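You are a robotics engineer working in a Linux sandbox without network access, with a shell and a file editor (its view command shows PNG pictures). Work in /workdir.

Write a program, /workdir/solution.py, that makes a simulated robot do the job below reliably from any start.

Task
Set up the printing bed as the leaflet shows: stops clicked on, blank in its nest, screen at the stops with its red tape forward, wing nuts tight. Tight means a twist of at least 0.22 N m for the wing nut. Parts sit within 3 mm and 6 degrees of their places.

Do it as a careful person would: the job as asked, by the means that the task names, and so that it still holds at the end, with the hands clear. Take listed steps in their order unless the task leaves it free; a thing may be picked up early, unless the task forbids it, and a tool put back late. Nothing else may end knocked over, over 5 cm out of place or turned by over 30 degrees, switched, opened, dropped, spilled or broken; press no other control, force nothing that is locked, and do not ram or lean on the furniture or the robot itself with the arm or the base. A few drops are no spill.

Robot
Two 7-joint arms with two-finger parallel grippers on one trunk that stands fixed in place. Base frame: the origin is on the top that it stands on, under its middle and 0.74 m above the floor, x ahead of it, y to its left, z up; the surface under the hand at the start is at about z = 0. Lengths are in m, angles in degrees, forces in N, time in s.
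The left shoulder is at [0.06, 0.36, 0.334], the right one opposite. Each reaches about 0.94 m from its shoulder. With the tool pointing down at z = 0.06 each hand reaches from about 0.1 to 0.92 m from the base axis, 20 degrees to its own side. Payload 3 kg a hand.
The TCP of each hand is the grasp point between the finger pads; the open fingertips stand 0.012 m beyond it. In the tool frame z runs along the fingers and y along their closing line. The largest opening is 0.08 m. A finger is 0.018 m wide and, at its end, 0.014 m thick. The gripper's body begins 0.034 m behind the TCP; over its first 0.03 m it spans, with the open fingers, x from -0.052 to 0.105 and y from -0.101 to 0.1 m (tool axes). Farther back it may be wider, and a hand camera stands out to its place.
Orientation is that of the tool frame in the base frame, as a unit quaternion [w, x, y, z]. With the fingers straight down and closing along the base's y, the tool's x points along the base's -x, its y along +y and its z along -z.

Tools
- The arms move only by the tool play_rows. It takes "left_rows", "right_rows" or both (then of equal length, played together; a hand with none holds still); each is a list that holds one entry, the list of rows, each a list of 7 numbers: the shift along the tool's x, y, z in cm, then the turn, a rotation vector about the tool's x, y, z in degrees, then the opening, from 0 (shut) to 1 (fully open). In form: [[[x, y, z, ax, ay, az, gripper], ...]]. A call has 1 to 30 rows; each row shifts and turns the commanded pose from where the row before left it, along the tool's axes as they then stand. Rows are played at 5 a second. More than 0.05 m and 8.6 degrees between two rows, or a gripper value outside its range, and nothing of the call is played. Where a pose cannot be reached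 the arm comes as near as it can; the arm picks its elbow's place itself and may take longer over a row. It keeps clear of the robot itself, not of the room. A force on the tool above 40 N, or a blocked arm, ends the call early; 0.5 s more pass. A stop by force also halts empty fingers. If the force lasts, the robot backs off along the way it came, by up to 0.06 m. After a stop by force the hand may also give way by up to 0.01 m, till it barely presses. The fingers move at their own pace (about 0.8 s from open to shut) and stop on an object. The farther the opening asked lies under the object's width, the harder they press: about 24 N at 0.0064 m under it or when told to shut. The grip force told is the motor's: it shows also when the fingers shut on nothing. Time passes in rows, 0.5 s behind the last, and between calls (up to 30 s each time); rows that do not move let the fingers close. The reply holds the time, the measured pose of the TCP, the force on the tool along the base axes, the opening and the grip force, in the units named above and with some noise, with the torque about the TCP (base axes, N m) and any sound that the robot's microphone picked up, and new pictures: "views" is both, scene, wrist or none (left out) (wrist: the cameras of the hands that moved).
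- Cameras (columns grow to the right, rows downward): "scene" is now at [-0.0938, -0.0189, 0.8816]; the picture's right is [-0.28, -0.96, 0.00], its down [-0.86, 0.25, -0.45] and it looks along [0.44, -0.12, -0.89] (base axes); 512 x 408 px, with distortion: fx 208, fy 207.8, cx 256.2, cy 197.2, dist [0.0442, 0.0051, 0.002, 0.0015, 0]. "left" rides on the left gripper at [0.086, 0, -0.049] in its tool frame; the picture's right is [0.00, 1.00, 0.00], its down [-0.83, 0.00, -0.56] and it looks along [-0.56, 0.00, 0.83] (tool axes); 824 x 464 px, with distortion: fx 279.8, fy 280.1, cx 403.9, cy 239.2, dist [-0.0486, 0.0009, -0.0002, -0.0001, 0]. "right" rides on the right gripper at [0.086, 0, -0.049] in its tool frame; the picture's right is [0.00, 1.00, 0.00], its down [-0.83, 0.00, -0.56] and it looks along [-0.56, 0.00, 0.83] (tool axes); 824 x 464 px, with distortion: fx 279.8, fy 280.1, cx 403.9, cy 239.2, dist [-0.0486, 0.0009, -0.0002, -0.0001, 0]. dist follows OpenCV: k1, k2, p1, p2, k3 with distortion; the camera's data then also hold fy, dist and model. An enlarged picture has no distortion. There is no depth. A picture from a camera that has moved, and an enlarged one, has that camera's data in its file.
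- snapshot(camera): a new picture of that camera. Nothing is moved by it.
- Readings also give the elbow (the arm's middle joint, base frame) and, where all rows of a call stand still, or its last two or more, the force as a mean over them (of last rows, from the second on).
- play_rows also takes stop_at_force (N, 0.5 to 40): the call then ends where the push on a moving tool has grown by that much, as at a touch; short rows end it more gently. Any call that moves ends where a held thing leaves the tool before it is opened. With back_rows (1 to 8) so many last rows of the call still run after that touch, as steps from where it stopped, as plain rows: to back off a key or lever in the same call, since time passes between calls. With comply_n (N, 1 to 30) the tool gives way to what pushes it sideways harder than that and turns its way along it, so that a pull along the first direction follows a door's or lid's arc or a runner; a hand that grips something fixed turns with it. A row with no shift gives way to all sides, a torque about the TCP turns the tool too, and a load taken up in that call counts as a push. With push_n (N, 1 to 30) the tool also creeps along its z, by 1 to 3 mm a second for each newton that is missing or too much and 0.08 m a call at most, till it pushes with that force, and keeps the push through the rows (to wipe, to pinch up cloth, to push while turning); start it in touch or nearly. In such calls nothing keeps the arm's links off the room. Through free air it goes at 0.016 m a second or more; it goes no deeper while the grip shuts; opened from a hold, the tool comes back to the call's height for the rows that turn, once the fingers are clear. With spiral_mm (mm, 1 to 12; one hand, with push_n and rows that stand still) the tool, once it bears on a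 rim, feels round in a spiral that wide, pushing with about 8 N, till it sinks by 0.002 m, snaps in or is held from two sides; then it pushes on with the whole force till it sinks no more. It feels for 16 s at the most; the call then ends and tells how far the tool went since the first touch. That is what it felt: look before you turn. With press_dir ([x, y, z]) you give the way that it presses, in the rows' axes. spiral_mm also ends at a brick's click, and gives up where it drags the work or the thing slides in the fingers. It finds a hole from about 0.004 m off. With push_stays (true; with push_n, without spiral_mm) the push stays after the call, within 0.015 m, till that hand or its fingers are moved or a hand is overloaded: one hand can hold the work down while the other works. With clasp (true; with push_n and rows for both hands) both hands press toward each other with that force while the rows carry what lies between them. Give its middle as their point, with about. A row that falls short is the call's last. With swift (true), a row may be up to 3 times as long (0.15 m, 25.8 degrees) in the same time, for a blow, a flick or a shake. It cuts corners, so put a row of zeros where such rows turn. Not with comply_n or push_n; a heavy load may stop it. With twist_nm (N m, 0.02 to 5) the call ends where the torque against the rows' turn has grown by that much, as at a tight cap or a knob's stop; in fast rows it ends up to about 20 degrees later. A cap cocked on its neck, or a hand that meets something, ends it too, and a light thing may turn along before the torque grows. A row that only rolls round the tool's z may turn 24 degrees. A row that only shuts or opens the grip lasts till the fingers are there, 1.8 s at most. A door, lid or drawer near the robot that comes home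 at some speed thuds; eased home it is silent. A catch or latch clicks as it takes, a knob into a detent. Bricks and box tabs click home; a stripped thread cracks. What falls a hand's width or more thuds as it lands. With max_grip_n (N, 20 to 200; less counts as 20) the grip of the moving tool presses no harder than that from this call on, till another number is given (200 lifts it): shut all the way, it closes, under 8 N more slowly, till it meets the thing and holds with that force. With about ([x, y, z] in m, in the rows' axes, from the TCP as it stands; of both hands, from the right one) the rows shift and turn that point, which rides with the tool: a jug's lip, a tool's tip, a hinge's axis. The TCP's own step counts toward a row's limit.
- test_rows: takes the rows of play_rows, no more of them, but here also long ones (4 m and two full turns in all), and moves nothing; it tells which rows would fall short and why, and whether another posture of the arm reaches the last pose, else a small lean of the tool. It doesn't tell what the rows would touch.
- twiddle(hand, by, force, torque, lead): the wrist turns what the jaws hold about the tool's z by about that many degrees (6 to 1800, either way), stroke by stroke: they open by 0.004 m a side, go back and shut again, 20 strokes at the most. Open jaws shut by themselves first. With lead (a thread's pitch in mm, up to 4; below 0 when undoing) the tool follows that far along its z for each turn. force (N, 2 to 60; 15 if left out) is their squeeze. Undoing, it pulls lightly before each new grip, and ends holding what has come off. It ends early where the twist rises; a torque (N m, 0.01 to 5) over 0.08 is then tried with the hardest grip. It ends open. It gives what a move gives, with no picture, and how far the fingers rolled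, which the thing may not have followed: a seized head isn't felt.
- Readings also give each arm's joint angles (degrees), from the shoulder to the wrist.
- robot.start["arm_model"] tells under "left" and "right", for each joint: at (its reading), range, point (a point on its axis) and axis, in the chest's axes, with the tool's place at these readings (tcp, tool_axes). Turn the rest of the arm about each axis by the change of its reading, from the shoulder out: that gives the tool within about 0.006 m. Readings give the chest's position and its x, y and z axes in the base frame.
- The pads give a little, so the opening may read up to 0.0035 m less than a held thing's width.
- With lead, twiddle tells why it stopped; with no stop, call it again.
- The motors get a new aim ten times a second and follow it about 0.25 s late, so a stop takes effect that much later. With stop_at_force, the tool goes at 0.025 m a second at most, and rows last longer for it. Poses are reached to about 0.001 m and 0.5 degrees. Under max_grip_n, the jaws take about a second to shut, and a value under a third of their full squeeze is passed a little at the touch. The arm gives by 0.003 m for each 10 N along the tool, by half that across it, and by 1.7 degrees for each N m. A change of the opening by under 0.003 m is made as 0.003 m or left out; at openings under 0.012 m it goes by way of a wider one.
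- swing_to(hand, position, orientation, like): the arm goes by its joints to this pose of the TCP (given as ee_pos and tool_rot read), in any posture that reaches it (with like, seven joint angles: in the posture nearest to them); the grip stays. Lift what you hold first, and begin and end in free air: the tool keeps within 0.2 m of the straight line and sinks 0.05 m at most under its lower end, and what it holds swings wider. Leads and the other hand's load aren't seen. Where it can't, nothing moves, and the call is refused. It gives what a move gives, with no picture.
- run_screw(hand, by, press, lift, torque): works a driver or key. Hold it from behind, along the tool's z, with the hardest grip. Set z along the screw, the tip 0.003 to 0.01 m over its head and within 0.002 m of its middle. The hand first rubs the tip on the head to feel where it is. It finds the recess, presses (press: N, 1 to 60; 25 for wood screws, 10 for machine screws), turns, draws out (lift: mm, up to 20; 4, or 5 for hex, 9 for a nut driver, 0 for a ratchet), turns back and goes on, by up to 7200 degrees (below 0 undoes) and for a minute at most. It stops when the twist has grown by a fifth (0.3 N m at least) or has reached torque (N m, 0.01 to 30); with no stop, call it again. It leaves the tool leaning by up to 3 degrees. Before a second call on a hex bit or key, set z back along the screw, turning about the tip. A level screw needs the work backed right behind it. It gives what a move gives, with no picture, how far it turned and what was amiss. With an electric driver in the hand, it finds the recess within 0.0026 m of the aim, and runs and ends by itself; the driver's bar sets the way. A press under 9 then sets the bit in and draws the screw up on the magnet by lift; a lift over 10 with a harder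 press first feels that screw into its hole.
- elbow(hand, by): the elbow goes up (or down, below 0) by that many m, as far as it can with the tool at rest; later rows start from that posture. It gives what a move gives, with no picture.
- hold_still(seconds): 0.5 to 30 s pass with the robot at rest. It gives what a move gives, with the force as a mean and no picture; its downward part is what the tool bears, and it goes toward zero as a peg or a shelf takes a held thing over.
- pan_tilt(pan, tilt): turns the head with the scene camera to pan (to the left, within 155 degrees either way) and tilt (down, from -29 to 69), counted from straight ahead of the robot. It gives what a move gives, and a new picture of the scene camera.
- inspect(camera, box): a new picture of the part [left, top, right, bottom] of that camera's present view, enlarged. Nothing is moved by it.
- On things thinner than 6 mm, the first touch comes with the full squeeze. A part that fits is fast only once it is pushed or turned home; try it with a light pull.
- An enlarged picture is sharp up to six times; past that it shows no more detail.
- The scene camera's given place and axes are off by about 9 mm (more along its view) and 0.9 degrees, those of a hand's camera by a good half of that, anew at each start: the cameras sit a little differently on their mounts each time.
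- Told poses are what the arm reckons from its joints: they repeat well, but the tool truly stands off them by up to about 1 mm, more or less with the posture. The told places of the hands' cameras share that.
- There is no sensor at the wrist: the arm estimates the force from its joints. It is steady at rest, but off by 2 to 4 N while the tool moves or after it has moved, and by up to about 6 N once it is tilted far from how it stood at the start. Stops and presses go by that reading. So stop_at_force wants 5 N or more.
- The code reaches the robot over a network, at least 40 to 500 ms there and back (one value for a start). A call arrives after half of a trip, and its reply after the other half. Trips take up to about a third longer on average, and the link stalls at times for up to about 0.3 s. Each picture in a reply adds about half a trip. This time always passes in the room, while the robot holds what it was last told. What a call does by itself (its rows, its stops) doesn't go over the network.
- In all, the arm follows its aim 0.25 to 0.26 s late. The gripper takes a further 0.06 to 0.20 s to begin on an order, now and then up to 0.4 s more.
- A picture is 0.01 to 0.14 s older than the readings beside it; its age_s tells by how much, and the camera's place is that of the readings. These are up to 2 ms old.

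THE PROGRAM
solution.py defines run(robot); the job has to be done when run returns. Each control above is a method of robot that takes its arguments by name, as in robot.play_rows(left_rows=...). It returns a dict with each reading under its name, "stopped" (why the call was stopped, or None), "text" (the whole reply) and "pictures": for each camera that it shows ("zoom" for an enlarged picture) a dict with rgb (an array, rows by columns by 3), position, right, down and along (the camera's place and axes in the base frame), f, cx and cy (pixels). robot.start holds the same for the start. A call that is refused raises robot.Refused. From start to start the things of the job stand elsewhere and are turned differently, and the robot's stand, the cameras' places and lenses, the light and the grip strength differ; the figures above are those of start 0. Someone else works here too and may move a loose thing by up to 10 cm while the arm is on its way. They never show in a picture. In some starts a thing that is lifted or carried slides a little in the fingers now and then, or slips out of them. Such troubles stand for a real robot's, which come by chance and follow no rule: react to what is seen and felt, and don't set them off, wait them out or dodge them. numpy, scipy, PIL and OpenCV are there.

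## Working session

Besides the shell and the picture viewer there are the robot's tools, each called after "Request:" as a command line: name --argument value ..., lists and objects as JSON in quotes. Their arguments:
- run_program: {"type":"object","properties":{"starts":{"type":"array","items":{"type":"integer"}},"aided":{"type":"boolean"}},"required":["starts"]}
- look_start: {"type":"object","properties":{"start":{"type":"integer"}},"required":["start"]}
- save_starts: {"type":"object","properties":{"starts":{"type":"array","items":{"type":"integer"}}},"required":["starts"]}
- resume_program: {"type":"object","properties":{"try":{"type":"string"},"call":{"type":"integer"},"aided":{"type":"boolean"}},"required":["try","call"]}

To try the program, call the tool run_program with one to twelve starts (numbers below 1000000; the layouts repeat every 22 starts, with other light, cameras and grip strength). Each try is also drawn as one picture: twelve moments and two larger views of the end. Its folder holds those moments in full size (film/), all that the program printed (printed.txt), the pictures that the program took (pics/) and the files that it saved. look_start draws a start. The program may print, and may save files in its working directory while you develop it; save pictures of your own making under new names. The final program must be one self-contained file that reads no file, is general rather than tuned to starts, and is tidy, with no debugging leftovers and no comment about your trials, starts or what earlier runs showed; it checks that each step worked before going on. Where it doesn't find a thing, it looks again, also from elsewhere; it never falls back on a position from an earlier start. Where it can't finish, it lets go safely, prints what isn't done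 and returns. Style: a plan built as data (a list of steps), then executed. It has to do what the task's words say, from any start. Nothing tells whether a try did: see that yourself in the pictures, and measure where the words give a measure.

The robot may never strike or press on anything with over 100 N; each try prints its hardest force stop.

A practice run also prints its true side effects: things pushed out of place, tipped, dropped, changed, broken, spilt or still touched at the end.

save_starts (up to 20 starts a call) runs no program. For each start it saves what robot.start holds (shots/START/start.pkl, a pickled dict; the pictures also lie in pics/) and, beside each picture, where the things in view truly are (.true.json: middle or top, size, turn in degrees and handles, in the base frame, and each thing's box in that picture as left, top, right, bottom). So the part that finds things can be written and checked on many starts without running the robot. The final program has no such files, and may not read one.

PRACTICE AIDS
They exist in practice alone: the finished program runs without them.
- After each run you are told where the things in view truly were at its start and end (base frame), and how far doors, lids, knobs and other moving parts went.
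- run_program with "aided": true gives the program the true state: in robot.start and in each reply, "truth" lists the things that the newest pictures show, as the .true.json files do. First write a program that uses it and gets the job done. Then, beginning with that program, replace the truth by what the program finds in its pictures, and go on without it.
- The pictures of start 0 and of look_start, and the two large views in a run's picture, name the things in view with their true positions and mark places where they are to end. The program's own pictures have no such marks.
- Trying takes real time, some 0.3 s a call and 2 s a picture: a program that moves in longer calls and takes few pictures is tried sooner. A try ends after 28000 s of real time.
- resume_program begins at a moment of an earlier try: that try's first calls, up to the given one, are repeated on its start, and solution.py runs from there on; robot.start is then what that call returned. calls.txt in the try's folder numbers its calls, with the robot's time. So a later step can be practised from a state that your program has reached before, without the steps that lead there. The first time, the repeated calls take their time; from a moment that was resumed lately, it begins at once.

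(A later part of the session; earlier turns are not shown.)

```bash
cd /workdir && cat src/50_plan.py src/60_crew.py
```

```text
# ---------------------------------------------------------------- choosing postures

MAST = np.array([[-0.005, 0, z] for z in np.arange(0.02, 0.9, 0.06)])


class Room:
    """All that the hands and arms have to keep clear of: the bench, boxes round known bodies, and the rest."""

    def __init__(self, bodies, land=None):
        self.land = land
        backs, halves = [inverse(shift(z=-0.5))], [[3, 3, 0.5]]
        for shape, pose in bodies + ([(land.walls, np.eye(4))] if land else []):
            for solid in shape.solids:
                low, high = solid.corners.min(0), solid.corners.max(0)
                backs.append(inverse(pose @ shift(*(low + high) / 2)))
                halves.append((high - low) / 2)
        self.backs, self.halves = np.array(backs), np.array(halves)

    def gaps(self, points):
        """Each point's distance from the nearest thing."""
        low, high = points.reshape(-1, 3).min(0), points.reshape(-1, 3).max(0)
        near = self.to_boxes((low + high) / 2, slice(None)) < np.linalg.norm(high - low) / 2 + 0.15
        near[0] = True
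        gaps = self.to_boxes(points, near).min(-1)
        return np.minimum(gaps, self.land.gaps(points)) if self.land else gaps

    def to_boxes(self, points, chosen):
        backs = self.backs[chosen]
        local = points @ backs[:, :3, :3].reshape(-1, 3).T + backs[:, :3, 3].ravel()
        beyond = np.abs(local.reshape(*points.shape[:-1], -1, 3)) - self.halves[chosen]
        return np.linalg.norm(np.maximum(beyond, 0), axis=-1) + np.minimum(beyond.max(-1), 0)


def skin(solids, spacing):
    """Points on the faces of these solids' bounding boxes."""
    points = []
    for solid in solids:
        low, high = solid.corners.min(0), solid.corners.max(0)
        grid = np.array(list(itertools.product(*(np.linspace(a, b, int((b - a) / spacing) + 2)
                                                 for a, b in zip(low, high)))))
        points.append(grid[(np.isclose(grid, low) | np.isclose(grid, high)).any(1)])
    return np.vstack(points)


@functools.lru_cache(maxsize=None)
def hand_skin(opening):
    solids = hand_shape(opening).solids
    return skin(solids[:4], 6 * MM), skin(solids[4:], 14 * MM)


def crowding(gaps, least, fade):
    """A cost that grows as the gaps close, and is endless under the least one."""
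    return np.where(gaps < least, np.inf, np.exp(-np.maximum(gaps - least, 0) / fade))


def carried(poses, points):
    return points @ poses[:, :3, :3].transpose(0, 2, 1) + poses[:, None, :3, 3]


def hand_cost(room, pose, opening):
    """How near the hand comes to things; the fingertips may all but touch what they stand over."""
    fingers, body = (moved(pose, points) for points in hand_skin(opening))
    fingers[:, 2] = np.maximum(fingers[:, 2] + 0.5 * MM, fingers[:, 2].min() + 0.8 * MM)
    return float(2 * crowding(room.gaps(fingers).min(), 0.3 * MM, 3 * MM)
                 + 3 * crowding(room.gaps(body).min(), 3 * MM, 8 * MM))


def arm_cost(arm, other, room, joints):
    """How near these postures come to the room, the robot itself and the joints' ends."""
    centres, radii = arm.chain.balls(joints)
    tool = arm.chain.forward(joints)[0]
    hand = carried(tool, np.array([[0, -75, -65], [0, 0, -65], [0, 75, -65], [90, 0, -68], [0, 0, -5]]) * MM)
    parts, sizes = np.concatenate([centres[:, 7:], hand], 1), np.r_[radii[7:], 0.04, 0.045, 0.04, 0.03, 0.025]
    far_centres, far_radii = other.chain.balls(other.home_joints[None])
    fixed = np.vstack([far_centres[0], MAST, moved(other.home, [0, 0, -0.05])])
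    fixed_sizes = np.r_[far_radii, np.full(len(MAST), 0.045), 0.11]
    to_robot = np.linalg.norm(parts[:, :, None] - fixed, axis=3) - sizes[:, None] - fixed_sizes
    to_self = np.linalg.norm(parts[:, 8:, None] - centres[:, None, :9], axis=3) - sizes[8:, None] - radii[:9]
    to_room = room.gaps(centres[:, 7:]) - radii[7:] - 0.01
    nearest = np.c_[to_robot.min((1, 2)), to_self.min((1, 2)), to_room.min(1)]
    return arm.chain.strain(joints) + 3 * crowding(nearest, 0, 0.015).sum(1)


def postures(arm, other, room, paths):
    """For each path of poses, the cost of the best way to follow it and the posture to begin in."""
    seeds = arm.chain.seeds(paths[:, -1])
    count = seeds.shape[1]
    goals = np.repeat(paths, count, 0)
    joints, fine = arm.chain.solve(goals[:, -1], seeds.reshape(-1, 7), 25, pull=0.02)
    cost = np.where(fine, 0.0, np.inf)
    for k in reversed(range(paths.shape[1])):
        live = np.flatnonzero(np.isfinite(cost))
        if len(live):
            joints[live], fine = arm.chain.solve(goals[live, k], joints[live], 6)
            here = np.where(fine, arm_cost(arm, other, room, joints[live]), np.inf)
            cost[live] = np.maximum(cost[live], here)
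    cost = (cost + 0.05 * np.abs(joints - arm.joints).max(1)).reshape(-1, count)
    return cost.min(1), joints.reshape(-1, count, 7)[np.arange(len(paths)), cost.argmin(1)]


def swing_is_clear(arm, other, room, start, end, load):
    """Whether the arm, the hand and the load's points stay clear while the joints go from start to end."""
    joints = np.linspace(start, end, 22)[1:-1]
    points = carried(arm.chain.forward(joints)[0], np.vstack([hand_skin(0.08)[1][::7], [0, 0, 0.012], *load]))
    return np.isfinite(arm_cost(arm, other, room, joints)).all() and room.gaps(points).min() > 0.02


# ---------------------------------------------------------------- moving about and keeping track

def hover(pose, height=0.14):
    """Above a pose, and a little back along the fingers if these lean."""
    back = Z - 0.5 * pose[:3, 2]
    return shift(*back / back[2] * height) @ pose


def approach(pose, gap=0.04):
    """The way to a pose from free air."""
    return [hover(raised(pose, gap), 0.1), raised(pose, gap), pose]


def around(point, radius):
    return point[0] - radius, point[0] + radius, point[1] - radius, point[1] + radius


class Bench:
    """The two arms and what is known of the bench."""

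    SURE = 0.4

    def __init__(self, robot):
        self.arms = [Arm(robot, "left"), Arm(robot, "right")]
        self.skilled = []
        self.bed, self.built, self.land = None, BED, None
        self.loose, self.mounted, self.fixed = [], [], []
        self.overviews, self.met, self.shunned = [], [], []

    def other(self, arm):
        return self.arms[arm is self.arms[0]]

    def bodies(self, but=None):
        bed = [] if self.bed is None else [(self.built, self.bed)]
        return bed + self.fixed + [(thing.kind.shape, thing.pose) for thing in self.loose if thing is not but]

    def room(self, but=None):
        return Room(self.bodies(but), self.land)

    def rate(self, arm, paths, openings, but=None):
        """The cost of each path, which begins in free air, and the posture to begin it in."""
        room, paths = self.room(but), np.array(paths)
        cost = np.array([max(hand_cost(room, pose, opening) for pose in path[min(1, len(path) - 1):])
                         for path, opening in zip(paths, np.broadcast_to(openings, len(paths)))])
        joints, live = np.zeros((len(paths), 7)), np.isfinite(cost)
        if live.any():
            strain, joints[live] = postures(arm, self.other(arm), room, paths[live])
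            cost[live] += strain
        for hand, pose in self.shunned:
            cost += 3 * (hand is arm) * np.array([np.all(np.less(apart(pose, path[-1]), (0.02, 12))) for path in paths])
        return cost, joints

    def rise(self, arm):
        """Straight up out of the work, then on into free air."""
        missing = 0.17 - arm.aim[2, 3]
        if missing > 0.02:
            first = raised(arm.aim, min(0.04, missing / 2))
            arm.play(arm.line(arm.aim, first, 0.02) + arm.line(first, hover(first, 0.17 - first[2, 3])))

    def park(self, arm):
        if apart(arm.aim, arm.home)[0] > 0.01:
            self.rise(arm)
            if not arm.swing(arm.home, arm.home_joints):
                arm.move(raised(arm.aim, 0.12))
                if not arm.swing(arm.home, arm.home_joints):
                    raise Trouble(f"the {arm.name} arm finds no way up")

    def travel(self, arm, pose, joints, load=()):
        """To a pose in free air, by way of the arm's high resting place if the straight way is not clear."""
        other = self.other(arm)
        self.park(other)
        self.rise(arm)
        if not (swing_is_clear(arm, other, self.room(), arm.joints, joints, load) and arm.swing(pose, joints)):
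            self.park(arm)
            if not arm.swing(pose, joints):
                raise Trouble(f"the {arm.name} arm finds no way there")

    def come_over(self, arm, path, joints, load=()):
        """To the beginning of a path, making sure that the rest of it is in reach."""
        self.shunned.append((arm, path[-1]))
        self.travel(arm, path[0], joints, load)
        if not arm.reaches(path[1:]):
            raise Trouble(f"the {arm.name} hand would fall short")
        self.shunned.pop()

    def visit(self, arms, poses):
        """Takes whichever arm suits best to the pose that suits it best; returns that arm or None."""
        rated = [(cost, joints, arm, pose) for arm in arms
                 for cost, joints, pose in zip(*self.rate(arm, [[pose] for pose in poses], 0.08), poses)]
        cost, joints, arm, pose = min(rated, key=lambda entry: entry[0])
        try:
            if np.isfinite(cost):
                self.travel(arm, pose, joints)
                arm.rest()
                return arm
        except Trouble:
            pass
        return None

    # ---- the bed

    def spot_bed(self, view, area):
        for _, point, yaw in sightings(view, BEDS, area, 0.3)[:3]:
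            guess = flat(point[0], point[1], yaw) @ at(0, -12, 0)
            fit = Fit([view], self.built, guess, reaches=(16, 12, 8, 5, 3, 2))
            if fit.quality > 0.35:
                self.bed = fit.pose
                return True
        return False

    def find_bed(self):
        area = (0.05, 0.75, -1.0, 1.0)
        for arm in self.arms:
            self.park(arm)
        if any(self.spot_bed(arm.look(), area) for arm in self.arms):
            return
        for y in (0, 0.45, -0.45):
            arm = self.visit(self.arms, [tool_at((0.36, y, 0.45), 0, 20)])
            if arm and self.spot_bed(arm.look(), area):
                return
        raise Trouble("the bed is not to be seen")

    def learn_camera(self, arm):
        """Looks at the bed from several sides, to learn how the camera truly sits on this hand."""
        views, mounts = [], []
        for yaw, pitch, distance in ((0, 34, 0.27), (-70, -8, 0.24), (0, -8, 0.22), (70, -8, 0.24), (170, 20, 0.22)):
            poses = []
            for swerve in (0, -25, 25):
                tool = tool_at((0, 0, 0), yaw + swerve, pitch)
                camera = tool @ arm.mount
                poses.append(shift(*moved(self.bed, [0, 0.012, 0.03]) - distance * camera[:3, 2] - camera[:3, 3]) @ tool)
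            if self.visit([arm], [raised(pose, max(0, 0.17 - pose[2, 3])) for pose in poses]):
                views.append(arm.look())
                mounts.append(step_of(inverse(arm.pose @ arm.mount) @ views[-1].told))
        if len(views) >= 2:
            bed, fix, quality = calibrate(views, self.bed, 1.5 * MM if self.skilled else 20 * MM)
            if quality > 0.45:
                arm.mount, arm.fix = arm.mount @ nudge(np.mean(mounts, 0)), fix
                self.bed = flat(*bed[:2, 3], yaw_of(bed))
                self.skilled.append(arm)

    def refit_bed(self, views, others=(), reaches=(4, 2.5, 1.2, 0.7)):
        """The bed's pose as these views show it; it is loose, and may have shifted."""
        others = [*others, *self.bodies()[1:]]
        fit = Fit(views, self.built, self.bed, np.array([0.01, 0.01, 0.0005, 0, 0, 0.1]), reaches, others=others)
        if fit.quality < 0.3:
            return None
        self.bed = flat(*fit.pose[:2, 3], yaw_of(fit.pose))
        return fit.pose

    # ---- the loose parts

    def supports(self, view, kind, point, yaw):
        """Frames on the known surfaces that the line of sight through the point may meet."""
        room, eye, frames = Room(self.bodies()), view.pose[:3, 3], []
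        for level in np.array([0, BLOCK, PLATE, PLATE + 5, PADS + 1, RAIL + 0.5]) * MM:
            x, y, _ = eye + (point - eye) * (eye[2] - level - kind.patch[2] * MM) / (eye[2] - point[2])
            under, over = room.gaps(np.array([[x, y, level - 1 * MM], [x, y, level + 2 * MM]]))
            if under < 0.6 * MM and over > 0 or kind is BLANKS and level == BLOCK * MM:
                frames.append(flat(x, y, yaw, level))
        return frames

    def close_look(self, arm, thing):
        size = np.hypot(*thing.kind.patch[:2]) * MM + 12 * MM
        return arm.look_at(moved(thing.frame, circle(0, 0, 0, size / MM, 8) * MM).tolist() + thing.corners.tolist())

    def spares(self, kind):
        return [thing for thing in self.loose if thing.kind is kind]

    def places(self, kind):
        """Where the known parts of this kind are, loose or on the bed."""
        return ([thing.pose for thing in self.spares(kind)]
                + [self.bed @ seat for other, seat in self.mounted if other is kind])

    def is_known(self, kind, frame):
        return any(np.linalg.norm((pose - frame)[:2, 3]) < 15 * MM for pose in self.places(kind))

    def scan(self, arm, kinds, area, least):
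        """Adds the parts of these kinds that the arm's camera shows in the area."""
        view = arm.look()
        for kind in kinds:
            for _, point, yaw in sightings(view, kind, area, least, self.bodies()[least < 0.4:])[:6]:
                frames = self.supports(view, kind, point, yaw)
                if len(self.places(kind)) == kind.number or not frames or self.is_known(kind, frames[0]):
                    continue
                close = self.close_look(arm, Thing(kind, kind.lies[0], frames[0]))
                thing = recognise(close, kind, frames, self.bodies())
                if thing.quality > self.SURE and not self.is_known(kind, thing.frame):
                    self.loose.append(thing)
                    self.met.append((kind.shape, thing.pose))
        return view

    def lookouts(self, wide):
        """Poses that overlook the bench round the bed."""
        middle = self.bed[1, 3]
        stands = [(0.35, middle + side, 0.38, 0) for side in (0.28, 0, -0.3)]
        if wide:
            stands += [(0.3, middle + side, 0.3, yaw) for side, yaw in ((0.2, 180), (-0.25, 180), (-0.5, 0), (0.42, 0))]
        return [[tool_at(stand[:3], stand[3] + swerve, 22) for swerve in (0, -20, 20)] for stand in stands]

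    def search_area(self):
        return 0.0, 0.72, self.bed[1, 3] - 0.66, self.bed[1, 3] + 0.62

    def survey(self):
        self.find_bed()
        for arm in sorted(self.arms, key=lambda arm: abs(arm.home[1, 3] - self.bed[1, 3])):
            self.learn_camera(arm)
        if not self.skilled:
            raise Trouble("neither camera shows the bed well")
        self.met.append((BED, self.bed))
        for poses in self.lookouts(wide=False):
            arm = self.visit(self.skilled, poses)
            if arm:
                self.overviews.append(self.scan(arm, PARTS, self.search_area(), 0.5))
        self.land = Land(self.overviews, self.met)

    def seek(self, kind, near):
        """Looks for a part of this kind, first round the given point, ever less choosy about its colour."""
        known = len(self.spares(kind))
        for least, wide in ((0.5, False), (0.2, True), (0.07, True)):
            for poses in sorted(self.lookouts(wide), key=lambda poses: abs(poses[0][1, 3] - near[1])):
                arm = self.visit(self.skilled, poses)
                if arm:
                    self.scan(arm, [kind], self.search_area(), least)
                if len(self.spares(kind)) > known:
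                    self.land = Land(self.overviews, self.met)
                    return True
        return False
```

```bash
cd /workdir && cat src/70_hands.py src/80_job.py src/90_main.py
```

```text
# ---------------------------------------------------------------- picking up and putting down

class Way(NamedTuple):
    cost: float
    arm: Arm
    thing: Thing
    grasp: Grasp
    joints: np.ndarray


class Load:
    """A part in a hand; `pose` is its pose in the tool's frame."""

    def __init__(self, arm, thing, grasp):
        self.arm, self.kind, self.lie, self.grasp = arm, thing.kind, thing.lie, grasp
        self.pose = inverse(arm.pose) @ thing.pose
        self.use, self.setbacks = grasp.use, 0

    @property
    def corners(self):
        return moved(self.pose, self.kind.shape.corners)

    @property
    def tilt(self):
        """How far it has turned in the pads, about their closing line, in degrees."""
        meant = inverse(self.grasp.tool) @ self.lie.pose
        return float(np.degrees(step_of(self.pose @ inverse(meant))[4]))


def way_in(step, seat, held):
    """The tool's poses that lead a held part into its seat."""
    return [shift(*seat[:3, :3] @ [x, y, z] * MM) @ seat @ turn(Z, yaw) @ inverse(held) for x, y, z, yaw in step.way_in]


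class Hands(Bench):
    """Takes the loose parts up, and sets them down where and as they can be taken better."""

    ONWARD = {"right": 2.0, "shunt": 6.0}
    IN_HAND = np.array([0.003, 0.0003, 0.003, 0.02, 0.1, 0.02])

    def __init__(self, robot):
        super().__init__(robot)
        self.load = None

    def seatings(self, arm, step, helds):
        """For each pose in the hand and each turn of the seat: the cost, the first posture and the path."""
        paths = []
        for held, yaw in itertools.product(helds, step.turns):
            poses = way_in(step, self.bed @ step.seat @ turn(Z, yaw), held)
            paths.append([hover(poses[0], 0.1), poses[0], raised(poses[-1], 1 * MM)])
        paths = np.array(paths)
        _, first, which = np.unique(paths.round(3).reshape(len(paths), -1) + 0.0, True, True, axis=0)
        cost, joints = self.rate(arm, paths[first], step.release * MM)
        shape = len(helds), len(step.turns)
        return cost[which].reshape(shape), joints[which].reshape(*shape, 7), paths.reshape(*shape, 3, 4, 4)

    def ways(self, step, things, uses=("fit", "right", "shunt"), but=None):
        """Every way to take one of the things up, with what it costs to bring it to its seat."""
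        ways = []
        pairs = [(thing, grasp) for thing in things for grasp in thing.lie.grasps if grasp.use in uses]
        for arm in self.skilled:
            cost, joints = self.rate(arm, [approach(thing.frame @ grasp.tool) for thing, grasp in pairs],
                                     [grasp.gape for _, grasp in pairs], but)
            cost += [grasp.cost + self.ONWARD.get(grasp.use, 0) for _, grasp in pairs]
            fits = [k for k, (_, grasp) in enumerate(pairs) if grasp.use == "fit" and np.isfinite(cost[k])]
            if fits:
                helds = [inverse(pairs[k][1].tool) @ pairs[k][0].lie.pose for k in fits]
                cost[fits] += self.seatings(arm, step, helds)[0].min(1)
            ways += [Way(c, arm, *pair, j) for c, pair, j in zip(cost, pairs, joints)]
        return ways

    def fetch(self, step):
        if not self.spares(step.kind) and not self.seek(step.kind, self.bed[:3, 3]):
            raise GiveUp(f"no {step.kind.name} is to be seen")
        ways = [way for thing in self.spares(step.kind) for way in self.ways(step, [thing], but=thing)]
        way = min(ways, key=lambda way: way.cost)
        if not np.isfinite(way.cost):
            self.loose.remove(way.thing)
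            raise Trouble(f"no hand can take the {step.kind.name} where it lies")
        self.take(way.arm, way.thing, way.grasp, way.joints)

    def locate(self, arm, thing, closely):
        """The thing as it lies now; if that is not as it was, the plan is off."""
        kind, others = thing.kind, self.bodies(thing)
        view = self.close_look(arm, thing)
        found = settle([view], thing, (3, 2, 1.2, 0.7), others)
        if not closely or found.quality < self.SURE:
            rival = recognise(view, kind, [thing.frame], others)
            found = rival if rival.quality > found.quality + 0.05 else oriented([view], found, others)
        self.loose.remove(thing)
        if found.quality < self.SURE:
            self.rise(arm)
            self.scan(arm, [kind], around(thing.frame[:3, 3], 0.16), 0.4)
            raise Trouble(f"the {kind.name} is not where it was")
        self.loose.append(found)
        distance, angle = apart(thing.frame, found.frame)
        if found.lie is not thing.lie or distance > 8 * MM or angle > 12:
            raise Trouble(f"the {kind.name} lies otherwise than it seemed")
        return found

    def take(self, arm, thing, grasp, joints):
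        self.come_over(arm, approach(thing.frame @ grasp.tool), joints)
        arm.grip(grasp.gape)
        thing = self.locate(arm, thing, closely=False)
        self.shunned.append((arm, thing.frame @ grasp.tool))
        arm.reach(raised(thing.frame @ grasp.tool, 0.04), 0.03)
        thing = self.locate(arm, thing, closely=True)
        goal = thing.frame @ grasp.tool
        arm.creep(raised(goal, 0.02))
        arm.creep(goal, stop_at_force=12)
        if apart(arm.pose, goal)[0] > 2.5 * MM:
            raise Trouble(f"the fingers met something on the way to the {thing.kind.name}")
        load = Load(arm, thing, grasp)
        arm.grip(0)
        if not -4 * MM < arm.width - grasp.width < 2.5 * MM:
            arm.grip(grasp.gape)
            raise Trouble(f"the fingers did not close on the {thing.kind.name} as they should")
        self.shunned.pop()
        self.loose.remove(thing)
        self.load = load
        if abs(thing.frame[2, 3] - BLOCK * MM) < 1 * MM:
            self.fixed.append((WOOD, thing.frame))
        self.rise(arm)
        self.mind_load()

    def mind_load(self, view=None):
        """Sees how the part sits in the fingers; it may have slid in them or out of them."""
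        load = self.load
        arm, shape = load.arm, load.kind.shape
        if arm.width < 2 * MM:
            self.load = None
            self.rise(arm)
            self.scan(arm, [load.kind], around(arm.pose[:3, 3], 0.2), 0.4)
            raise Trouble(f"the {load.kind.name} has slipped out of the fingers")
        view = view or arm.look_at(moved(arm.pose @ load.pose, shape.corners * 1.3))

        def fitted(start, reaches):
            return Fit([view], shape, view.tool @ start, self.IN_HAND, reaches, view.tool, self.bodies())

        fit = fitted(load.pose, (3, 2, 1.2, 0.6, 0.4))
        if fit.quality < 0.5 or apart(fit.pose, view.tool @ load.pose)[0] > 2 * MM:
            starts = [at(x, 0, z) @ turn(Y, tilt) @ load.pose for x in (-5, 0, 5) for z in (0, 6) for tilt in (-15, 0, 15)]
            start = max((fitted(start, (4, 2.5, 1.2)) for start in starts), key=lambda fit: fit.quality)
            fit = max(fit, fitted(inverse(view.tool) @ start.pose, (1.2, 0.6, 0.4)), key=lambda fit: fit.quality)
        if fit.quality > 0.3:
            load.pose = inverse(view.tool) @ fit.pose
        if load.use == "fit" and (fit.quality < 0.3 or abs(load.tilt) > 12):
            load.use = "shunt"
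            raise Trouble(f"the {load.kind.name} sits badly in the fingers")
        return fit.pose

    def free_spots(self, arm, radius):
        """Bare places on the bench, handy for this arm and apart from one another."""
        points = ground((0.1, 0.66, self.bed[1, 3] - 0.6, self.bed[1, 3] + 0.6), 0.01, 4 * MM)
        space = 0.01 * ndimage.distance_transform_edt(np.pad(self.room().gaps(points) > 3.5 * MM, 1))[1:-1, 1:-1]
        spread = np.linalg.norm(points[..., :2] - arm.chain.points[0, :2], axis=2)
        to_bed = np.linalg.norm(points - self.bed[:3, 3], axis=2)
        merit = 3 * np.minimum(space - radius, 0.09) - np.abs(spread - 0.42) - 0.3 * to_bed
        merit[(space < radius + 0.025) | (points[..., 0] < 0.2) | (spread < 0.24)] = -np.inf
        spots = []
        while np.isfinite(merit.max()) and len(spots) < 7:
            spots.append(points[np.unravel_index(merit.argmax(), merit.shape)] * [1, 1, 0])
            merit[np.linalg.norm(points - spots[-1], axis=2) < 0.07] = -np.inf
        return spots

    def landing(self, spot, yaw):
        """The tool's pose that sets the load down on the spot, and the thing that then rests there."""
        load = self.load
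        lie = load.kind.lies[0] if load.use == "right" else load.lie
        tool = tool_at((0, 0, 0), yaw, np.clip(load.grasp.pitch - load.tilt, -30, 45))
        part = tool @ load.pose
        lowest = min(moved(tool, load.corners)[:, 2].min(), moved(tool, hand_skin(0.0)[0])[:, 2].min() - 0.8 * MM)
        middle = moved(part, load.kind.shape.corners.mean(0))
        tool = shift(*spot[:2] - middle[:2], 0.2 * MM - lowest) @ tool
        frame = tool @ load.pose @ inverse(lie.pose)
        return tool, Thing(load.kind, lie, flat(*frame[:2, 3], yaw_of(frame)))

    def put_down(self, step):
        """Sets the load down, upright if it was taken for that, where it can best be taken again."""
        load = self.load
        arm, gape = load.arm, load.grasp.gape
        radius = np.hypot(*load.kind.patch[:2]) * MM
        choices = [(spot, yaw) for spot in self.free_spots(arm, radius) for yaw in ROUND]
        if not choices:
            raise Trouble("there is no room on the bench")
        tools, things = zip(*(self.landing(*choice) for choice in choices))
        cost, joints = self.rate(arm, [approach(tool) for tool in tools], gape)
        best = np.argsort(cost)[:24]
        ways = self.ways(step, [things[k] for k in best], ("fit", "right"))
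        onward = [min([20] + [way.cost for way in ways if way.thing is things[k]]) for k in best]
        chosen = best[np.argmin(cost[best] + onward)]
        if not np.isfinite(cost[chosen]):
            raise Trouble("no bare place is in reach")
        self.come_over(arm, approach(tools[chosen]), joints[chosen], load.corners)
        arm.rest()
        self.check_bare(arm, choices[chosen][0], radius + 0.02)
        arm.reach(raised(tools[chosen], 0.025), 0.03)
        self.mind_load()
        tool, thing = self.landing(*choices[chosen])
        arm.creep(raised(tool, 0.012))
        arm.creep(tool, stop_at_force=8)
        arm.grip(gape)
        self.load = None
        self.loose.append(thing)
        self.rise(arm)

    def check_bare(self, arm, spot, radius):
        view = arm.look()
        points = ground(around(spot, radius), CELL, 0)
        tone, shown = from_above(view, points, [*self.bodies(), (self.load.kind.shape, view.tool @ self.load.pose)])
        strange = ndimage.binary_opening(shown & (evidence("bench", tone) < 0.1), np.ones((4, 4), bool))
        if strange.any():
            self.fixed.append((PATCH, shift(*points[strange].mean(0))))
            raise Trouble("something lies on the chosen place")


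# ---------------------------------------------------------------- the job

class Fitter(Hands):
    """Carries the plan's steps out; `seated` is the pose on the bed of a part that is yet to be made fast."""

    NUT_GRIP = 17 * MM

    def __init__(self, robot):
        super().__init__(robot)
        self.seated, self.working = None, None

    def sight_bed(self, arm, others=()):
        """Makes sure from above that the bed stands where it stood."""
        before, view = self.bed, arm.look()
        if self.refit_bed([view], others, (8, 5, 2.5, 1.2, 0.7)) is None and not self.spot_bed(view, around(before[:3, 3], 0.3)):
            self.find_bed()
            raise Trouble("the bed was out of sight")
        if np.any(np.greater(apart(before, self.bed), (0.012, 6))):
            raise Trouble("the bed has shifted")

    def line_up(self, step, yaw):
        """Brings the load over its seat by sight; returns the seat."""
        arm, shape = self.load.arm, self.load.kind.shape
        for _ in range(4):
            seat = self.bed @ step.seat @ turn(Z, yaw)
            close = arm.look_at(np.vstack([moved(pose, shape.corners * 1.3) for pose in (arm.pose @ self.load.pose, seat)]))
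            held = self.mind_load(close)
            bed = self.refit_bed([close, arm.look()], [(shape, held)])
            if bed is None:
                raise Trouble("the bed does not show well")
            seat = bed @ step.seat @ turn(Z, yaw)
            goal = way_in(step, seat, self.load.pose)[0]
            error = step_of(inverse(arm.pose @ self.load.pose) @ goal @ self.load.pose)
            arm.creep(goal)
            if np.hypot(*error[:2]) < 1.2 * MM and np.linalg.norm(error[3:]) < 0.025:
                break
        return seat

    def lower(self, step, seat):
        """Leads the load into its seat; returns whether it went in."""
        arm = self.load.arm
        for goal in way_in(step, seat, self.load.pose)[1:]:
            if arm.creep(goal, stop_at_force=8)["stopped"]:
                arm.creep(shift(*(goal - arm.pose)[:2, 3], max(goal[2, 3] - arm.pose[2, 3], -2 * MM)) @ arm.pose)
                if arm.pose[2, 3] - goal[2, 3] > 1 * MM and arm.creep(goal, stop_at_force=6)["stopped"]:
                    break
        return (arm.pose @ self.load.pose - seat)[2, 3] < step.slack * MM

    def place(self, step):
        load = self.load
        arm = load.arm
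        cost, joints, paths = (rated[0] for rated in self.seatings(arm, step, [load.pose]))
        chosen = cost.argmin()
        if not np.isfinite(cost[chosen]):
            load.use = "shunt"
            raise Trouble(f"the {load.kind.name} cannot be seated as it is held")
        self.come_over(arm, paths[chosen], joints[chosen], load.corners)
        arm.rest()
        self.sight_bed(arm, [(load.kind.shape, self.mind_load())])
        for _ in range(3):
            arm.reach(raised(way_in(step, self.bed @ step.seat @ turn(Z, step.turns[chosen]), load.pose)[0], 4 * MM), 0.03)
            seat = self.line_up(step, step.turns[chosen])
            arm.heard = ""
            if self.lower(step, seat):
                self.seated, self.working = inverse(self.bed) @ arm.pose @ load.pose, arm
                self.load = None
                arm.grip(step.release * MM)
                return
        self.shunned.append((arm, paths[chosen, -1]))
        raise Trouble(f"the {load.kind.name} does not go in")

    def click(self, step):
        """Presses a stop home with the shut fingertips."""
        arm = self.working
        top = self.bed @ step.seat @ at(0, 0, 10)
        touch = tool_at(top[:3, 3] + 12 * MM * Z, yaw_of(arm.aim))
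        for _ in range(2):
            if "snap" in arm.heard:
                return
            arm.reach(raised(arm.aim, max(0, touch[2, 3] + 12 * MM - arm.aim[2, 3])), 0.015)
            arm.grip(0)
            arm.creep(raised(touch, 5 * MM))
            idle = arm.force[2]
            arm.creep(raised(touch, -2 * MM))
            while "snap" not in arm.heard and arm.force[2] - idle < 31 and arm.aim[2, 3] > touch[2, 3] - 16 * MM:
                if arm.move(raised(arm.aim, -1.5 * MM))["stopped"]:
                    break
            arm.move(raised(touch, 8 * MM), 0.01)

    def sight_nut(self, arm, nut):
        """The nut on its stud; it may have lagged behind the fingers."""
        view = arm.look_at(moved(nut, NUT.corners * 1.6))
        spread, others = np.array([0.003, 0.003, 0.0015, 0, 0, 0.3]), self.bodies()
        fits = [Fit([view], NUT, nut @ turn(Z, lag), spread, (4, 2.5, 1.2, 0.6), others=others) for lag in (0, 20, 40)]
        if max(fit.quality for fit in fits) < self.SURE:
            fits += [Fit([view], NUT, raised(nut, rise * MM) @ turn(Z, lag), spread, (4, 2.5, 1.2, 0.6), others=others)
                     for lag in range(0, 180, 30) for rise in (-3, 0, 3)]
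        fit = max(fits, key=lambda fit: fit.quality)
        if fit.quality < 0.3:
            self.seated = None
            raise Trouble("the wing nut is not on its stud")
        return fit.pose

    def stand_over_nut(self, step):
        """Takes an open hand down round the nut; returns the arm and the yaw where its strokes end."""
        nut, rated = self.bed @ self.seated, []
        paths = [[tool_at(nut[:3, 3] + (self.NUT_GRIP + height) * Z, yaw + back)
                  for height, back in ((0.14, 180), (0, 180), (0, 215), (0, 120), (0, 60), (0, 0))] for yaw in ROUND]
        for arm in self.skilled:
            cost, joints = self.rate(arm, paths, step.release * MM)
            rated += zip(cost + 0.3 * (arm is not self.working), joints, paths, itertools.repeat(arm))
        cost, joints, path, arm = min(rated, key=lambda entry: entry[0])
        if not np.isfinite(cost):
            raise Trouble("no hand can turn the wing nut")
        self.come_over(arm, path, joints)
        self.working = arm
        arm.grip(step.release * MM)
        self.sight_bed(arm, [(NUT, nut)])
        nut = self.bed @ self.seated
        arm.reach(tool_at(nut[:3, 3] + (self.NUT_GRIP + 0.025) * Z, yaw_of(path[1])), 0.03)
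        return arm, yaw_of(path[-1])

    def screw_down(self, step):
        """Turns the nut by its hub, half a turn a stroke, till its wings force the jaws apart."""
        arm, last = self.stand_over_nut(step)
        nut = self.bed @ self.seated
        for _ in range(30):
            nut = self.sight_nut(arm, nut)
            self.seated = inverse(self.bed) @ nut
            height = (self.seated - step.seat)[2, 3]
            stroke = (yaw_of(nut) + 90 - last - 35) % 180 + 35
            grip = tool_at(nut[:3, 3] + self.NUT_GRIP * Z, last + stroke)
            arm.creep(grip)
            if not arm.reaches([arm.aim @ turn(Z, stroke / 2), arm.aim @ turn(Z, stroke)]):
                raise Trouble("the wrist has no room to turn")
            arm.grip(0)
            tight, turned = self.turn_nut(arm, stroke, gently=height < 1.6 * MM)
            arm.grip(step.release * MM)
            nut = raised(nut, -turned / 360 * MM) @ turn(Z, -turned)
            if tight and height < 2 * MM:
                self.seated = inverse(self.bed) @ self.sight_nut(arm, nut)
                return
            arm.play(arm.roll(stroke - turned - 180))
        raise Trouble("the wing nut does not come tight")

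    def turn_nut(self, arm, stroke, gently):
        """Rolls the shut hand; returns whether the nut is tight and how far the hand went."""
        snug, start, turned = arm.width, arm.pose, 0.0
        if not 10 * MM < snug < 16 * MM:
            return False, 0.0
        while turned < stroke - 5:
            reply = arm.play(arm.roll(min(12 if gently else 360, stroke - turned), 1 * MM), twist_nm=0.5)
            turned = (yaw_of(start) - yaw_of(arm.pose) + 45) % 360 - 45
            gently = gently or bool(reply["stopped"])
            if arm.width > snug + 1.2 * MM:
                return True, turned
        return False, turned

    def confirm(self, step):
        """Checks by sight that the part sits in its seat; if not, it counts as loose again."""
        arm, kind = self.working, step.kind
        arm.reach(raised(arm.aim, max(0, step.seat[2, 3] + 0.06 - arm.aim[2, 3])), 0.02)
        yaw = yaw_of(self.seated) if step.turns is ROUND else min(step.turns, key=lambda yaw: apart(turn(Z, yaw), self.seated)[1])
        seat, self.seated = step.seat @ turn(Z, yaw), None
        close = arm.look_at(moved(self.bed @ seat, kind.shape.corners * 1.5))
        bed = self.refit_bed([close, arm.look()], [(kind.shape, self.bed @ seat)])
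        bed = self.bed if bed is None else bed
        spread = np.array([0.003, 0.003, 0.001, 0.02, 0.02, 0.1 if kind.lies[0].period else 0])
        fit = Fit([close], kind.shape, bed @ seat, spread, (3, 2, 1, 0.6), others=self.bodies())
        distance, angle = apart(fit.pose, bed @ seat)
        if fit.quality < 0.35 or distance > 2.2 * MM or angle > 4:
            frame = fit.pose @ inverse(kind.lies[0].pose)
            self.loose.append(Thing(kind, kind.lies[0], flat(*frame[:2, 3], yaw_of(frame), frame[2, 3])))
            raise Trouble(f"the {kind.name} does not sit right")
        self.mounted.append((kind, seat))
        self.built = self.built.joined(kind.shape, seat)

    def carry_out(self, step):
        for _ in range(30):
            try:
                if self.seated is not None:
                    if step.finish:
                        getattr(self, step.finish)(step)
                    return self.confirm(step)
                if self.load is None:
                    self.fetch(step)
                elif self.load.use == "fit" and self.load.setbacks < 2:
                    self.place(step)
                else:
                    self.put_down(step)
            except Trouble as trouble:
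                print(f"{step.name}: {trouble}")
                if self.load:
                    self.load.setbacks += 1
        raise GiveUp(f"too many setbacks with the {step.name}")

    def leave(self):
        """Lets go of any load where the bench bears it, and takes the hands clear."""
        if self.load:
            arm = self.load.arm
            arm.move(raised(arm.aim, -moved(arm.aim, self.load.corners)[:, 2].min()), 0.02, stop_at_force=8)
            arm.grip(self.load.grasp.gape)
        for arm in self.arms:
            try:
                self.park(arm)
            except Trouble as trouble:
                print(trouble)


def run(robot):
    fitter, steps = Fitter(robot), list(PLAN)
    try:
        fitter.survey()
        while steps:
            fitter.carry_out(steps[0])
            print(f"done: {steps.pop(0).name}")
    except (GiveUp, Trouble, robot.Refused) as reason:
        print(f"stopping: {reason}")
        print("not done: " + ", ".join(step.name for step in steps))
    fitter.leave()
```

```bash
cd /workdir && cat dev/trace.py dev/debug.py dev/t_job.py dev/load.py build.sh dbuild.sh; nproc; free -g; ls runs | tail -20
```

```text
# ---- dev only: tracing
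import time as _time
_T = {'t': 0.0, 'truth': [], 'n': 0, 'r0': _time.time()}
def log(*a, **k):
    with open('trace.txt', 'a') as f: print(f"[{_T['t']:6.1f} #{_T['n']}]", *a, **k, file=f)
_print = print
def print(*a, **k):
    if 'file' in k: return _print(*a, **k)
    log('>>', *a)
    if not str(a[0]).startswith('done'): _print(*a)
def fr(p): return f"({p[0,3]*1000:.1f},{p[1,3]*1000:.1f},{p[2,3]*1000:.1f} y{yaw_of(p):.1f})"
def tls(p): return fr(p)[:-1] + f" p{np.degrees(np.arcsin(np.clip(-p[2,0],-1,1))):.0f})"
def th(t): return f"{t.kind.name}/{[l is t.lie for l in t.kind.lies].index(True)}{fr(t.frame)} q{t.quality:.2f}"
_NAMES = {'stop':'register stop','blank':'sign blank','screen':'printing screen','strap':'clamp strap','wing nut':'wing nut','bed':'printing bed'}
def tru(name=None):
    return [(t['name'][-6:], [round(c*1000) for c in t['centre']], round(t['yaw']), round(t.get('tilt',0))) for t in _T['truth'] if t['name'] == _NAMES.get(name) or name is None and t['name'] in _NAMES.values()]
class Spy:
    def __init__(s, r): s.r = r; s.start = r.start; s.Refused = r.Refused
    def __getattr__(s, k):
        f = getattr(s.r, k)
        def call(**kw):
            _T['n'] += 1
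            try: rep = f(**kw)
            except s.r.Refused as e:
                log('REFUSED', k, str(e)[:250]); raise
            _T['t'] = rep.get('time_s', _T['t'])
            if rep.get('truth'): _T['truth'] = true_things(rep)
            if rep.get('stopped'): log('  stopped', k, rep['stopped'][:130])
            if k == 'test_rows' and 'short' in rep['text']: log('  test', rep['text'][:250])
            elif k != 'test_rows':
                for l in rep['text'].split('\n'):
                    if l.startswith('heard') or 'short' in l: log('  ', l[:200])
            return rep
        return call
def after(cls, name, fn, before=None):
    orig = getattr(cls, name)
    def w(*a, **k):
        if before: before(*a, **k)
        r = orig(*a, **k); fn(r, *a, **k); return r
    setattr(cls, name, w)
def nop(*a, **k): pass
_fits = []
_fi = Fit.__init__
def _fit_init(s, views, shape, pose, *a, **k):
    _fi(s, views, shape, pose, *a, **k); s.views, s.shape, s.start = views, shape, pose; _fits.append(s); del _fits[:-60]
Fit.__init__ = _fit_init
def lastfit(shape, pose=None):
    c = [f for f in _fits if f.shape is shape and (pose is None or f.pose is pose)]
    return c[-1] if c else None
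_lv = [None]
after(Arm, 'view', lambda r, a, p: _lv.__setitem__(0, r))
after(Arm, 'swing', lambda r, a, g, j: log(' swing', a.name, r, tls(g), np.degrees(a.joints).round().astype(int), 'off plan', np.degrees(np.abs(a.joints - j).max()).round()))
after(Bench, 'find_bed', lambda r, b: log('bed', fr(b.bed)))
after(Bench, 'learn_camera', lambda r, b, a: log('camera', a.name, a in b.skilled, ps(a.fix), fr(b.bed)))
_cal = calibrate
def calibrate(v, b, d):
    r = _cal(v, b, d); log(' calibrate', len(v), round(r[2], 2), ps(r[0])); return r
_rec = recognise
def recognise(view, kind, frames, others=()):
    r = _rec(view, kind, frames, others); log('  recognise', th(r)); show(view, [(kind.shape, r.pose)], f'rec{r.quality*100:.0f}'); return r
def _surveyed(r, b):
    log('survey', *[th(t) for t in b.loose], sep='\n    ')
after(Bench, 'survey', _surveyed)
def _located(r, b, a, t, closely):
    log('  located', th(r), tru(t.kind.name))
    if closely: show(_lv[0], [(r.kind.shape, r.pose)], 'pick')
after(Hands, 'locate', _located)
def _take0(b, a, t, g, j): log('TAKE', a.name, th(t), g.use, 'tool', tls(t.frame @ g.tool))
after(Hands, 'take', nop, _take0)
_ways = Hands.ways
def _w(b, step, things, *a, **k):
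    r = _ways(b, step, things, *a, **k)
    if k.get('but'): log(' ways', th(things[0]), {f"{x.name[0]}{u}": round(min([w.cost for w in r if w.arm is x and w.grasp.use == u] + [np.inf]), 1) for x in b.skilled for u in ('fit', 'right', 'shunt') if any(w.arm is x and w.grasp.use == u and np.isfinite(w.cost) for w in r)})
    return r
Hands.ways = _w
after(Arm, 'grip', lambda r, a, o: o == 0 and log('  shut', round(a.width * 1000, 1), tls(a.pose), 'F', a.force))
_ml = Hands.mind_load
def _mind(b, view=None):
    load = b.load; p0 = load.pose
    try: return _ml(b, view)
    finally:
        f = lastfit(load.kind.shape)
        if b.load:
            log('  held', f"q{f.quality:.2f} w{load.arm.width*1000:.1f}", ps(load.pose @ inverse(p0)), f"tilt {load.tilt:.1f}")
            if view is not None or f.quality < 0.5 or apart(load.pose, p0)[0] > 2.5 * MM: show(f.views[0], [(load.kind.shape, f.views[0].tool @ load.pose), (b.built, b.bed)], 'held')
Hands.mind_load = _mind
def _bedfit(r, b, views, *a):
    f = _fits[-1]; log('  bed', f"q{f.quality:.2f} n{f.count}", fr(f.pose), ps(inverse(f.start) @ f.pose))
    if r is None: show(views[-1], [(b.built, f.pose)], 'nobed')
after(Bench, 'refit_bed', _bedfit)
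after(Fitter, 'place', nop, lambda b, s: log('PLACE', s.name))
after(Hands, 'put_down', lambda r, b, s: log(' put', th(b.loose[-1]), tru(s.kind.name)), lambda b, s: log('PUT DOWN'))
after(Fitter, 'lower', lambda r, b, s, seat: log('  lower', r, ps(inverse(seat) @ b.load.arm.pose @ b.load.pose), 'F', b.load.arm.force))
after(Fitter, 'click', lambda r, b, s: log('  click', b.working.heard))
def _sn(r, b, a, n):
    f = lastfit(NUT, r); log('  nut', f"q{f.quality:.2f}", fr(inverse(b.bed) @ r), 'lag', round((yaw_of(r) - yaw_of(n) + 90) % 180 - 90), np.degrees(a.joints).round().astype(int), [t for t in tru('wing nut') if t[1][2] > 50])
    if f.quality < 0.45: show(f.views[0], [(NUT, r)], 'nut')
after(Fitter, 'sight_nut', _sn)
after(Fitter, 'turn_nut', lambda r, b, a, s, gently: log('  turn', round(s), gently, r[0], round(r[1]), 'w', round(a.width * 1000, 1), 'F', a.force))
_cf = Fitter.confirm
def _confirm(b, s):
    try: return _cf(b, s)
    finally:
        f = lastfit(s.kind.shape)
        if f: log('  confirm', f"q{f.quality:.2f}", ps(inverse(f.start) @ f.pose), tru(s.kind.name)); show(f.views[0], [(s.kind.shape, f.pose)], 'placed')
Fitter.confirm = _confirm
_ti = Trouble.__init__
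def _trouble(s, *a):
    _ti(s, *a); log('TROUBLE', *a, tru())
    if _lv[0] is not None: show(_lv[0], [], 'trouble')
Trouble.__init__ = _trouble
_run = run
def run(robot):
    try: _run(Spy(robot))
    except Exception:
        import traceback; traceback.print_exc(file=__import__('sys').stdout)
    print('END real', round(_time.time() - _T['r0']))


# ---- dev only
import os as _os, pickle as _pickle
np.set_printoptions(precision=2, suppress=True, linewidth=200)
_count = [0]
_names = {id(v): k for k, v in list(globals().items()) if isinstance(v, Shape)}
def _overlay(v, items, gain=1.2):
    im = np.clip(v.rgb * gain, 0, 255).astype(np.uint8)[..., ::-1].copy()
    for k, (shape, pose) in enumerate(items):
        pts, _ = shape.outline(moved(inverse(pose), v.pose[:3, 3]), 5 / v.scale(pose[:3, 3]))
        u = v.project(moved(pose, pts)); u = u[(np.abs(u) < 4000).all(1)]
        for q in u: cv2.circle(im, tuple((q * 16).astype(int).tolist()), 9, [(0, 255, 255), (0, 255, 0), (255, 0, 255)][k % 3], -1, cv2.LINE_AA, 4)
    return im
def show(v, items, name):
    _count[0] += 1
    cv2.imwrite(f"o{_count[0]:03}_{name}.jpg", _overlay(v, items), [cv2.IMWRITE_JPEG_QUALITY, 88])
def ps(pose):
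    s = step_of(pose); return f"{s[:3]*1000} {np.degrees(s[3:])}"
def true_things(reply):
    t = reply["truth"]; return t if isinstance(t, list) else t["things"]
__name__='x'
exec(open('/workdir/dev/t_land.py').read())
Ss=surveys()
for n in map(int,sys.argv[1:]):
    T=truth(n); rb=Fake(n); b=Fitter(rb); b.skilled=b.arms
    arms,things,land,T=world(n,Ss[n])
    b.land=land; b.bed=[t for t in things if t.kind is BEDS][0].frame; b.loose=[t for t in things if t.kind is not BEDS]
    for step in PLAN:
        for k in range(4):
            t0=time.time()
            ways=[w for t in b.spares(step.kind) for w in b.ways(step,[t],but=t)]
            w=min(ways,key=lambda w:w.cost); print(n,step.name,w.arm.name,w.grasp.use,round(w.cost,1),round(time.time()-t0,1),end=' | ')
            b.loose.remove(w.thing)
            if w.grasp.use=='fit': break
            w.arm.pose=w.thing.frame@w.grasp.tool; b.load=load=Load(w.arm,w.thing,w.grasp); arm=w.arm
            t0=time.time()
            choices=[(s,y) for s in b.free_spots(arm,np.hypot(*load.kind.patch[:2])*MM) for y in ROUND]
            tools,ths=zip(*(b.landing(*c) for c in choices))
            cost,j=b.rate(arm,[approach(t) for t in tools],load.grasp.gape); best=np.argsort(cost)[:24]
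            ways=b.ways(step,[ths[k] for k in best],('fit','right'))
            onward=[min([20]+[x.cost for x in ways if x.thing is ths[k]]) for k in best]
            i=np.argmin(cost[best]+onward); print('put',len(choices)//12,choices[best[i]],round(cost[best[i]],1),round(onward[i],1),round(time.time()-t0,1),end=' | ')
            b.loose.append(ths[best[i]])
        print()
        b.built=b.built.joined(step.kind.shape,step.seat)
import glob,pickle,json,time,sys
for _f in sorted(glob.glob('/workdir/src/[0-8]*.py')): exec(compile(open(_f).read(),_f,'exec'))
np.set_printoptions(precision=3,suppress=True,linewidth=200)
class Fake:
    def __init__(s,n): s.start=pickle.load(open(f'/workdir/shots/{n}/start.pkl','rb'))
def truth(n):
    th={}
    for c in ['scene','left','right']:
        for t in json.load(open(f'/workdir/shots/{n}/pics/000_{c}.true.json'))['things']: th[(t['name'],tuple(t['centre']))]=t
    return list(th.values())
def surveys():
    out={}
    for f in sorted(glob.glob('/workdir/runs/01[01]_start*/survey.pkl')):
        out[int(f.split('start')[1].split('/')[0])]=pickle.load(open(f,'rb'))
    return dict(sorted(out.items()))
def things_of(S):
    th={}
    for s in S:
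        T=s[3] if isinstance(s[3],list) else s[3]['things']
        for t in T: th[(t['name'],tuple(t['centre']))]=t
    return list(th.values())
from PIL import Image
def loadpic(f):
    d=json.load(open(f+'.json')); d['rgb']=np.array(Image.open(f+'.png').convert('RGB')); return d
def overlay(v,items,gain=1.3,crop=None,scale=1,dots=4):
    im=np.clip(v.rgb*gain,0,255).astype(np.uint8)[...,::-1].copy()
    if scale!=1: im=cv2.resize(im,None,fx=scale,fy=scale,interpolation=cv2.INTER_CUBIC)
    cols=[(0,255,255),(0,255,0),(255,0,255),(255,255,0),(0,0,255)]
    allu=[]
    for k,(shape,pose) in enumerate(items):
        pts,_=shape.outline(moved(inverse(pose),v.pose[:3,3]),dots/v.scale(pose[:3,3])/scale)
        u=(v.project(moved(pose,pts))+0.5)*scale-0.5; u=u[(np.abs(u)<4000).all(1)]; allu.append(u)
        for q in u: cv2.circle(im,tuple((q*16).astype(int).tolist()),9,cols[k%5],-1,cv2.LINE_AA,4)
    if crop:
        c=np.vstack(allu).mean(0).astype(int); im=cv2.copyMakeBorder(im,crop,crop,crop,crop,cv2.BORDER_CONSTANT)
        c=np.clip(c,0,np.array(im.shape[1::-1])-2*crop); im=im[c[1]:c[1]+2*crop,c[0]:c[0]+2*crop]
    return im
def sheet(ims,cols,out='/tmp/m.png'):
    h=max(i.shape[0] for i in ims);w=max(i.shape[1] for i in ims)
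    W=np.zeros((h*((len(ims)+cols-1)//cols),w*cols,3),np.uint8)
    for k,i in enumerate(ims): W[k//cols*h:k//cols*h+i.shape[0],k%cols*w:k%cols*w+i.shape[1]]=i
    cv2.imwrite(out,W)
#!/bin/bash
cd /workdir
if [ -z "$1" ]; then cat src/*.py > solution.py; else cat src/[0-8]*.py "$@" > solution.py; fi
python3 -m py_compile solution.py
#!/bin/bash
cd /workdir; cat src/*.py dev/debug.py dev/trace.py "$@" > solution.py; python3 -m py_compile solution.py
2
               total        used        free      shared  buff/cache   available
Mem:               3           0           3           0           0           3
Swap:              0           0           0
011_start19
011_start20
011_start6
011_start7
011_start9
012_start0
013_start0
014_start0
015_start0
016_start0
017_start0
018_start0
019_start0
019_start2
020_start0
020_start1
020_start2
020_start3
020_start4
020_start5
```

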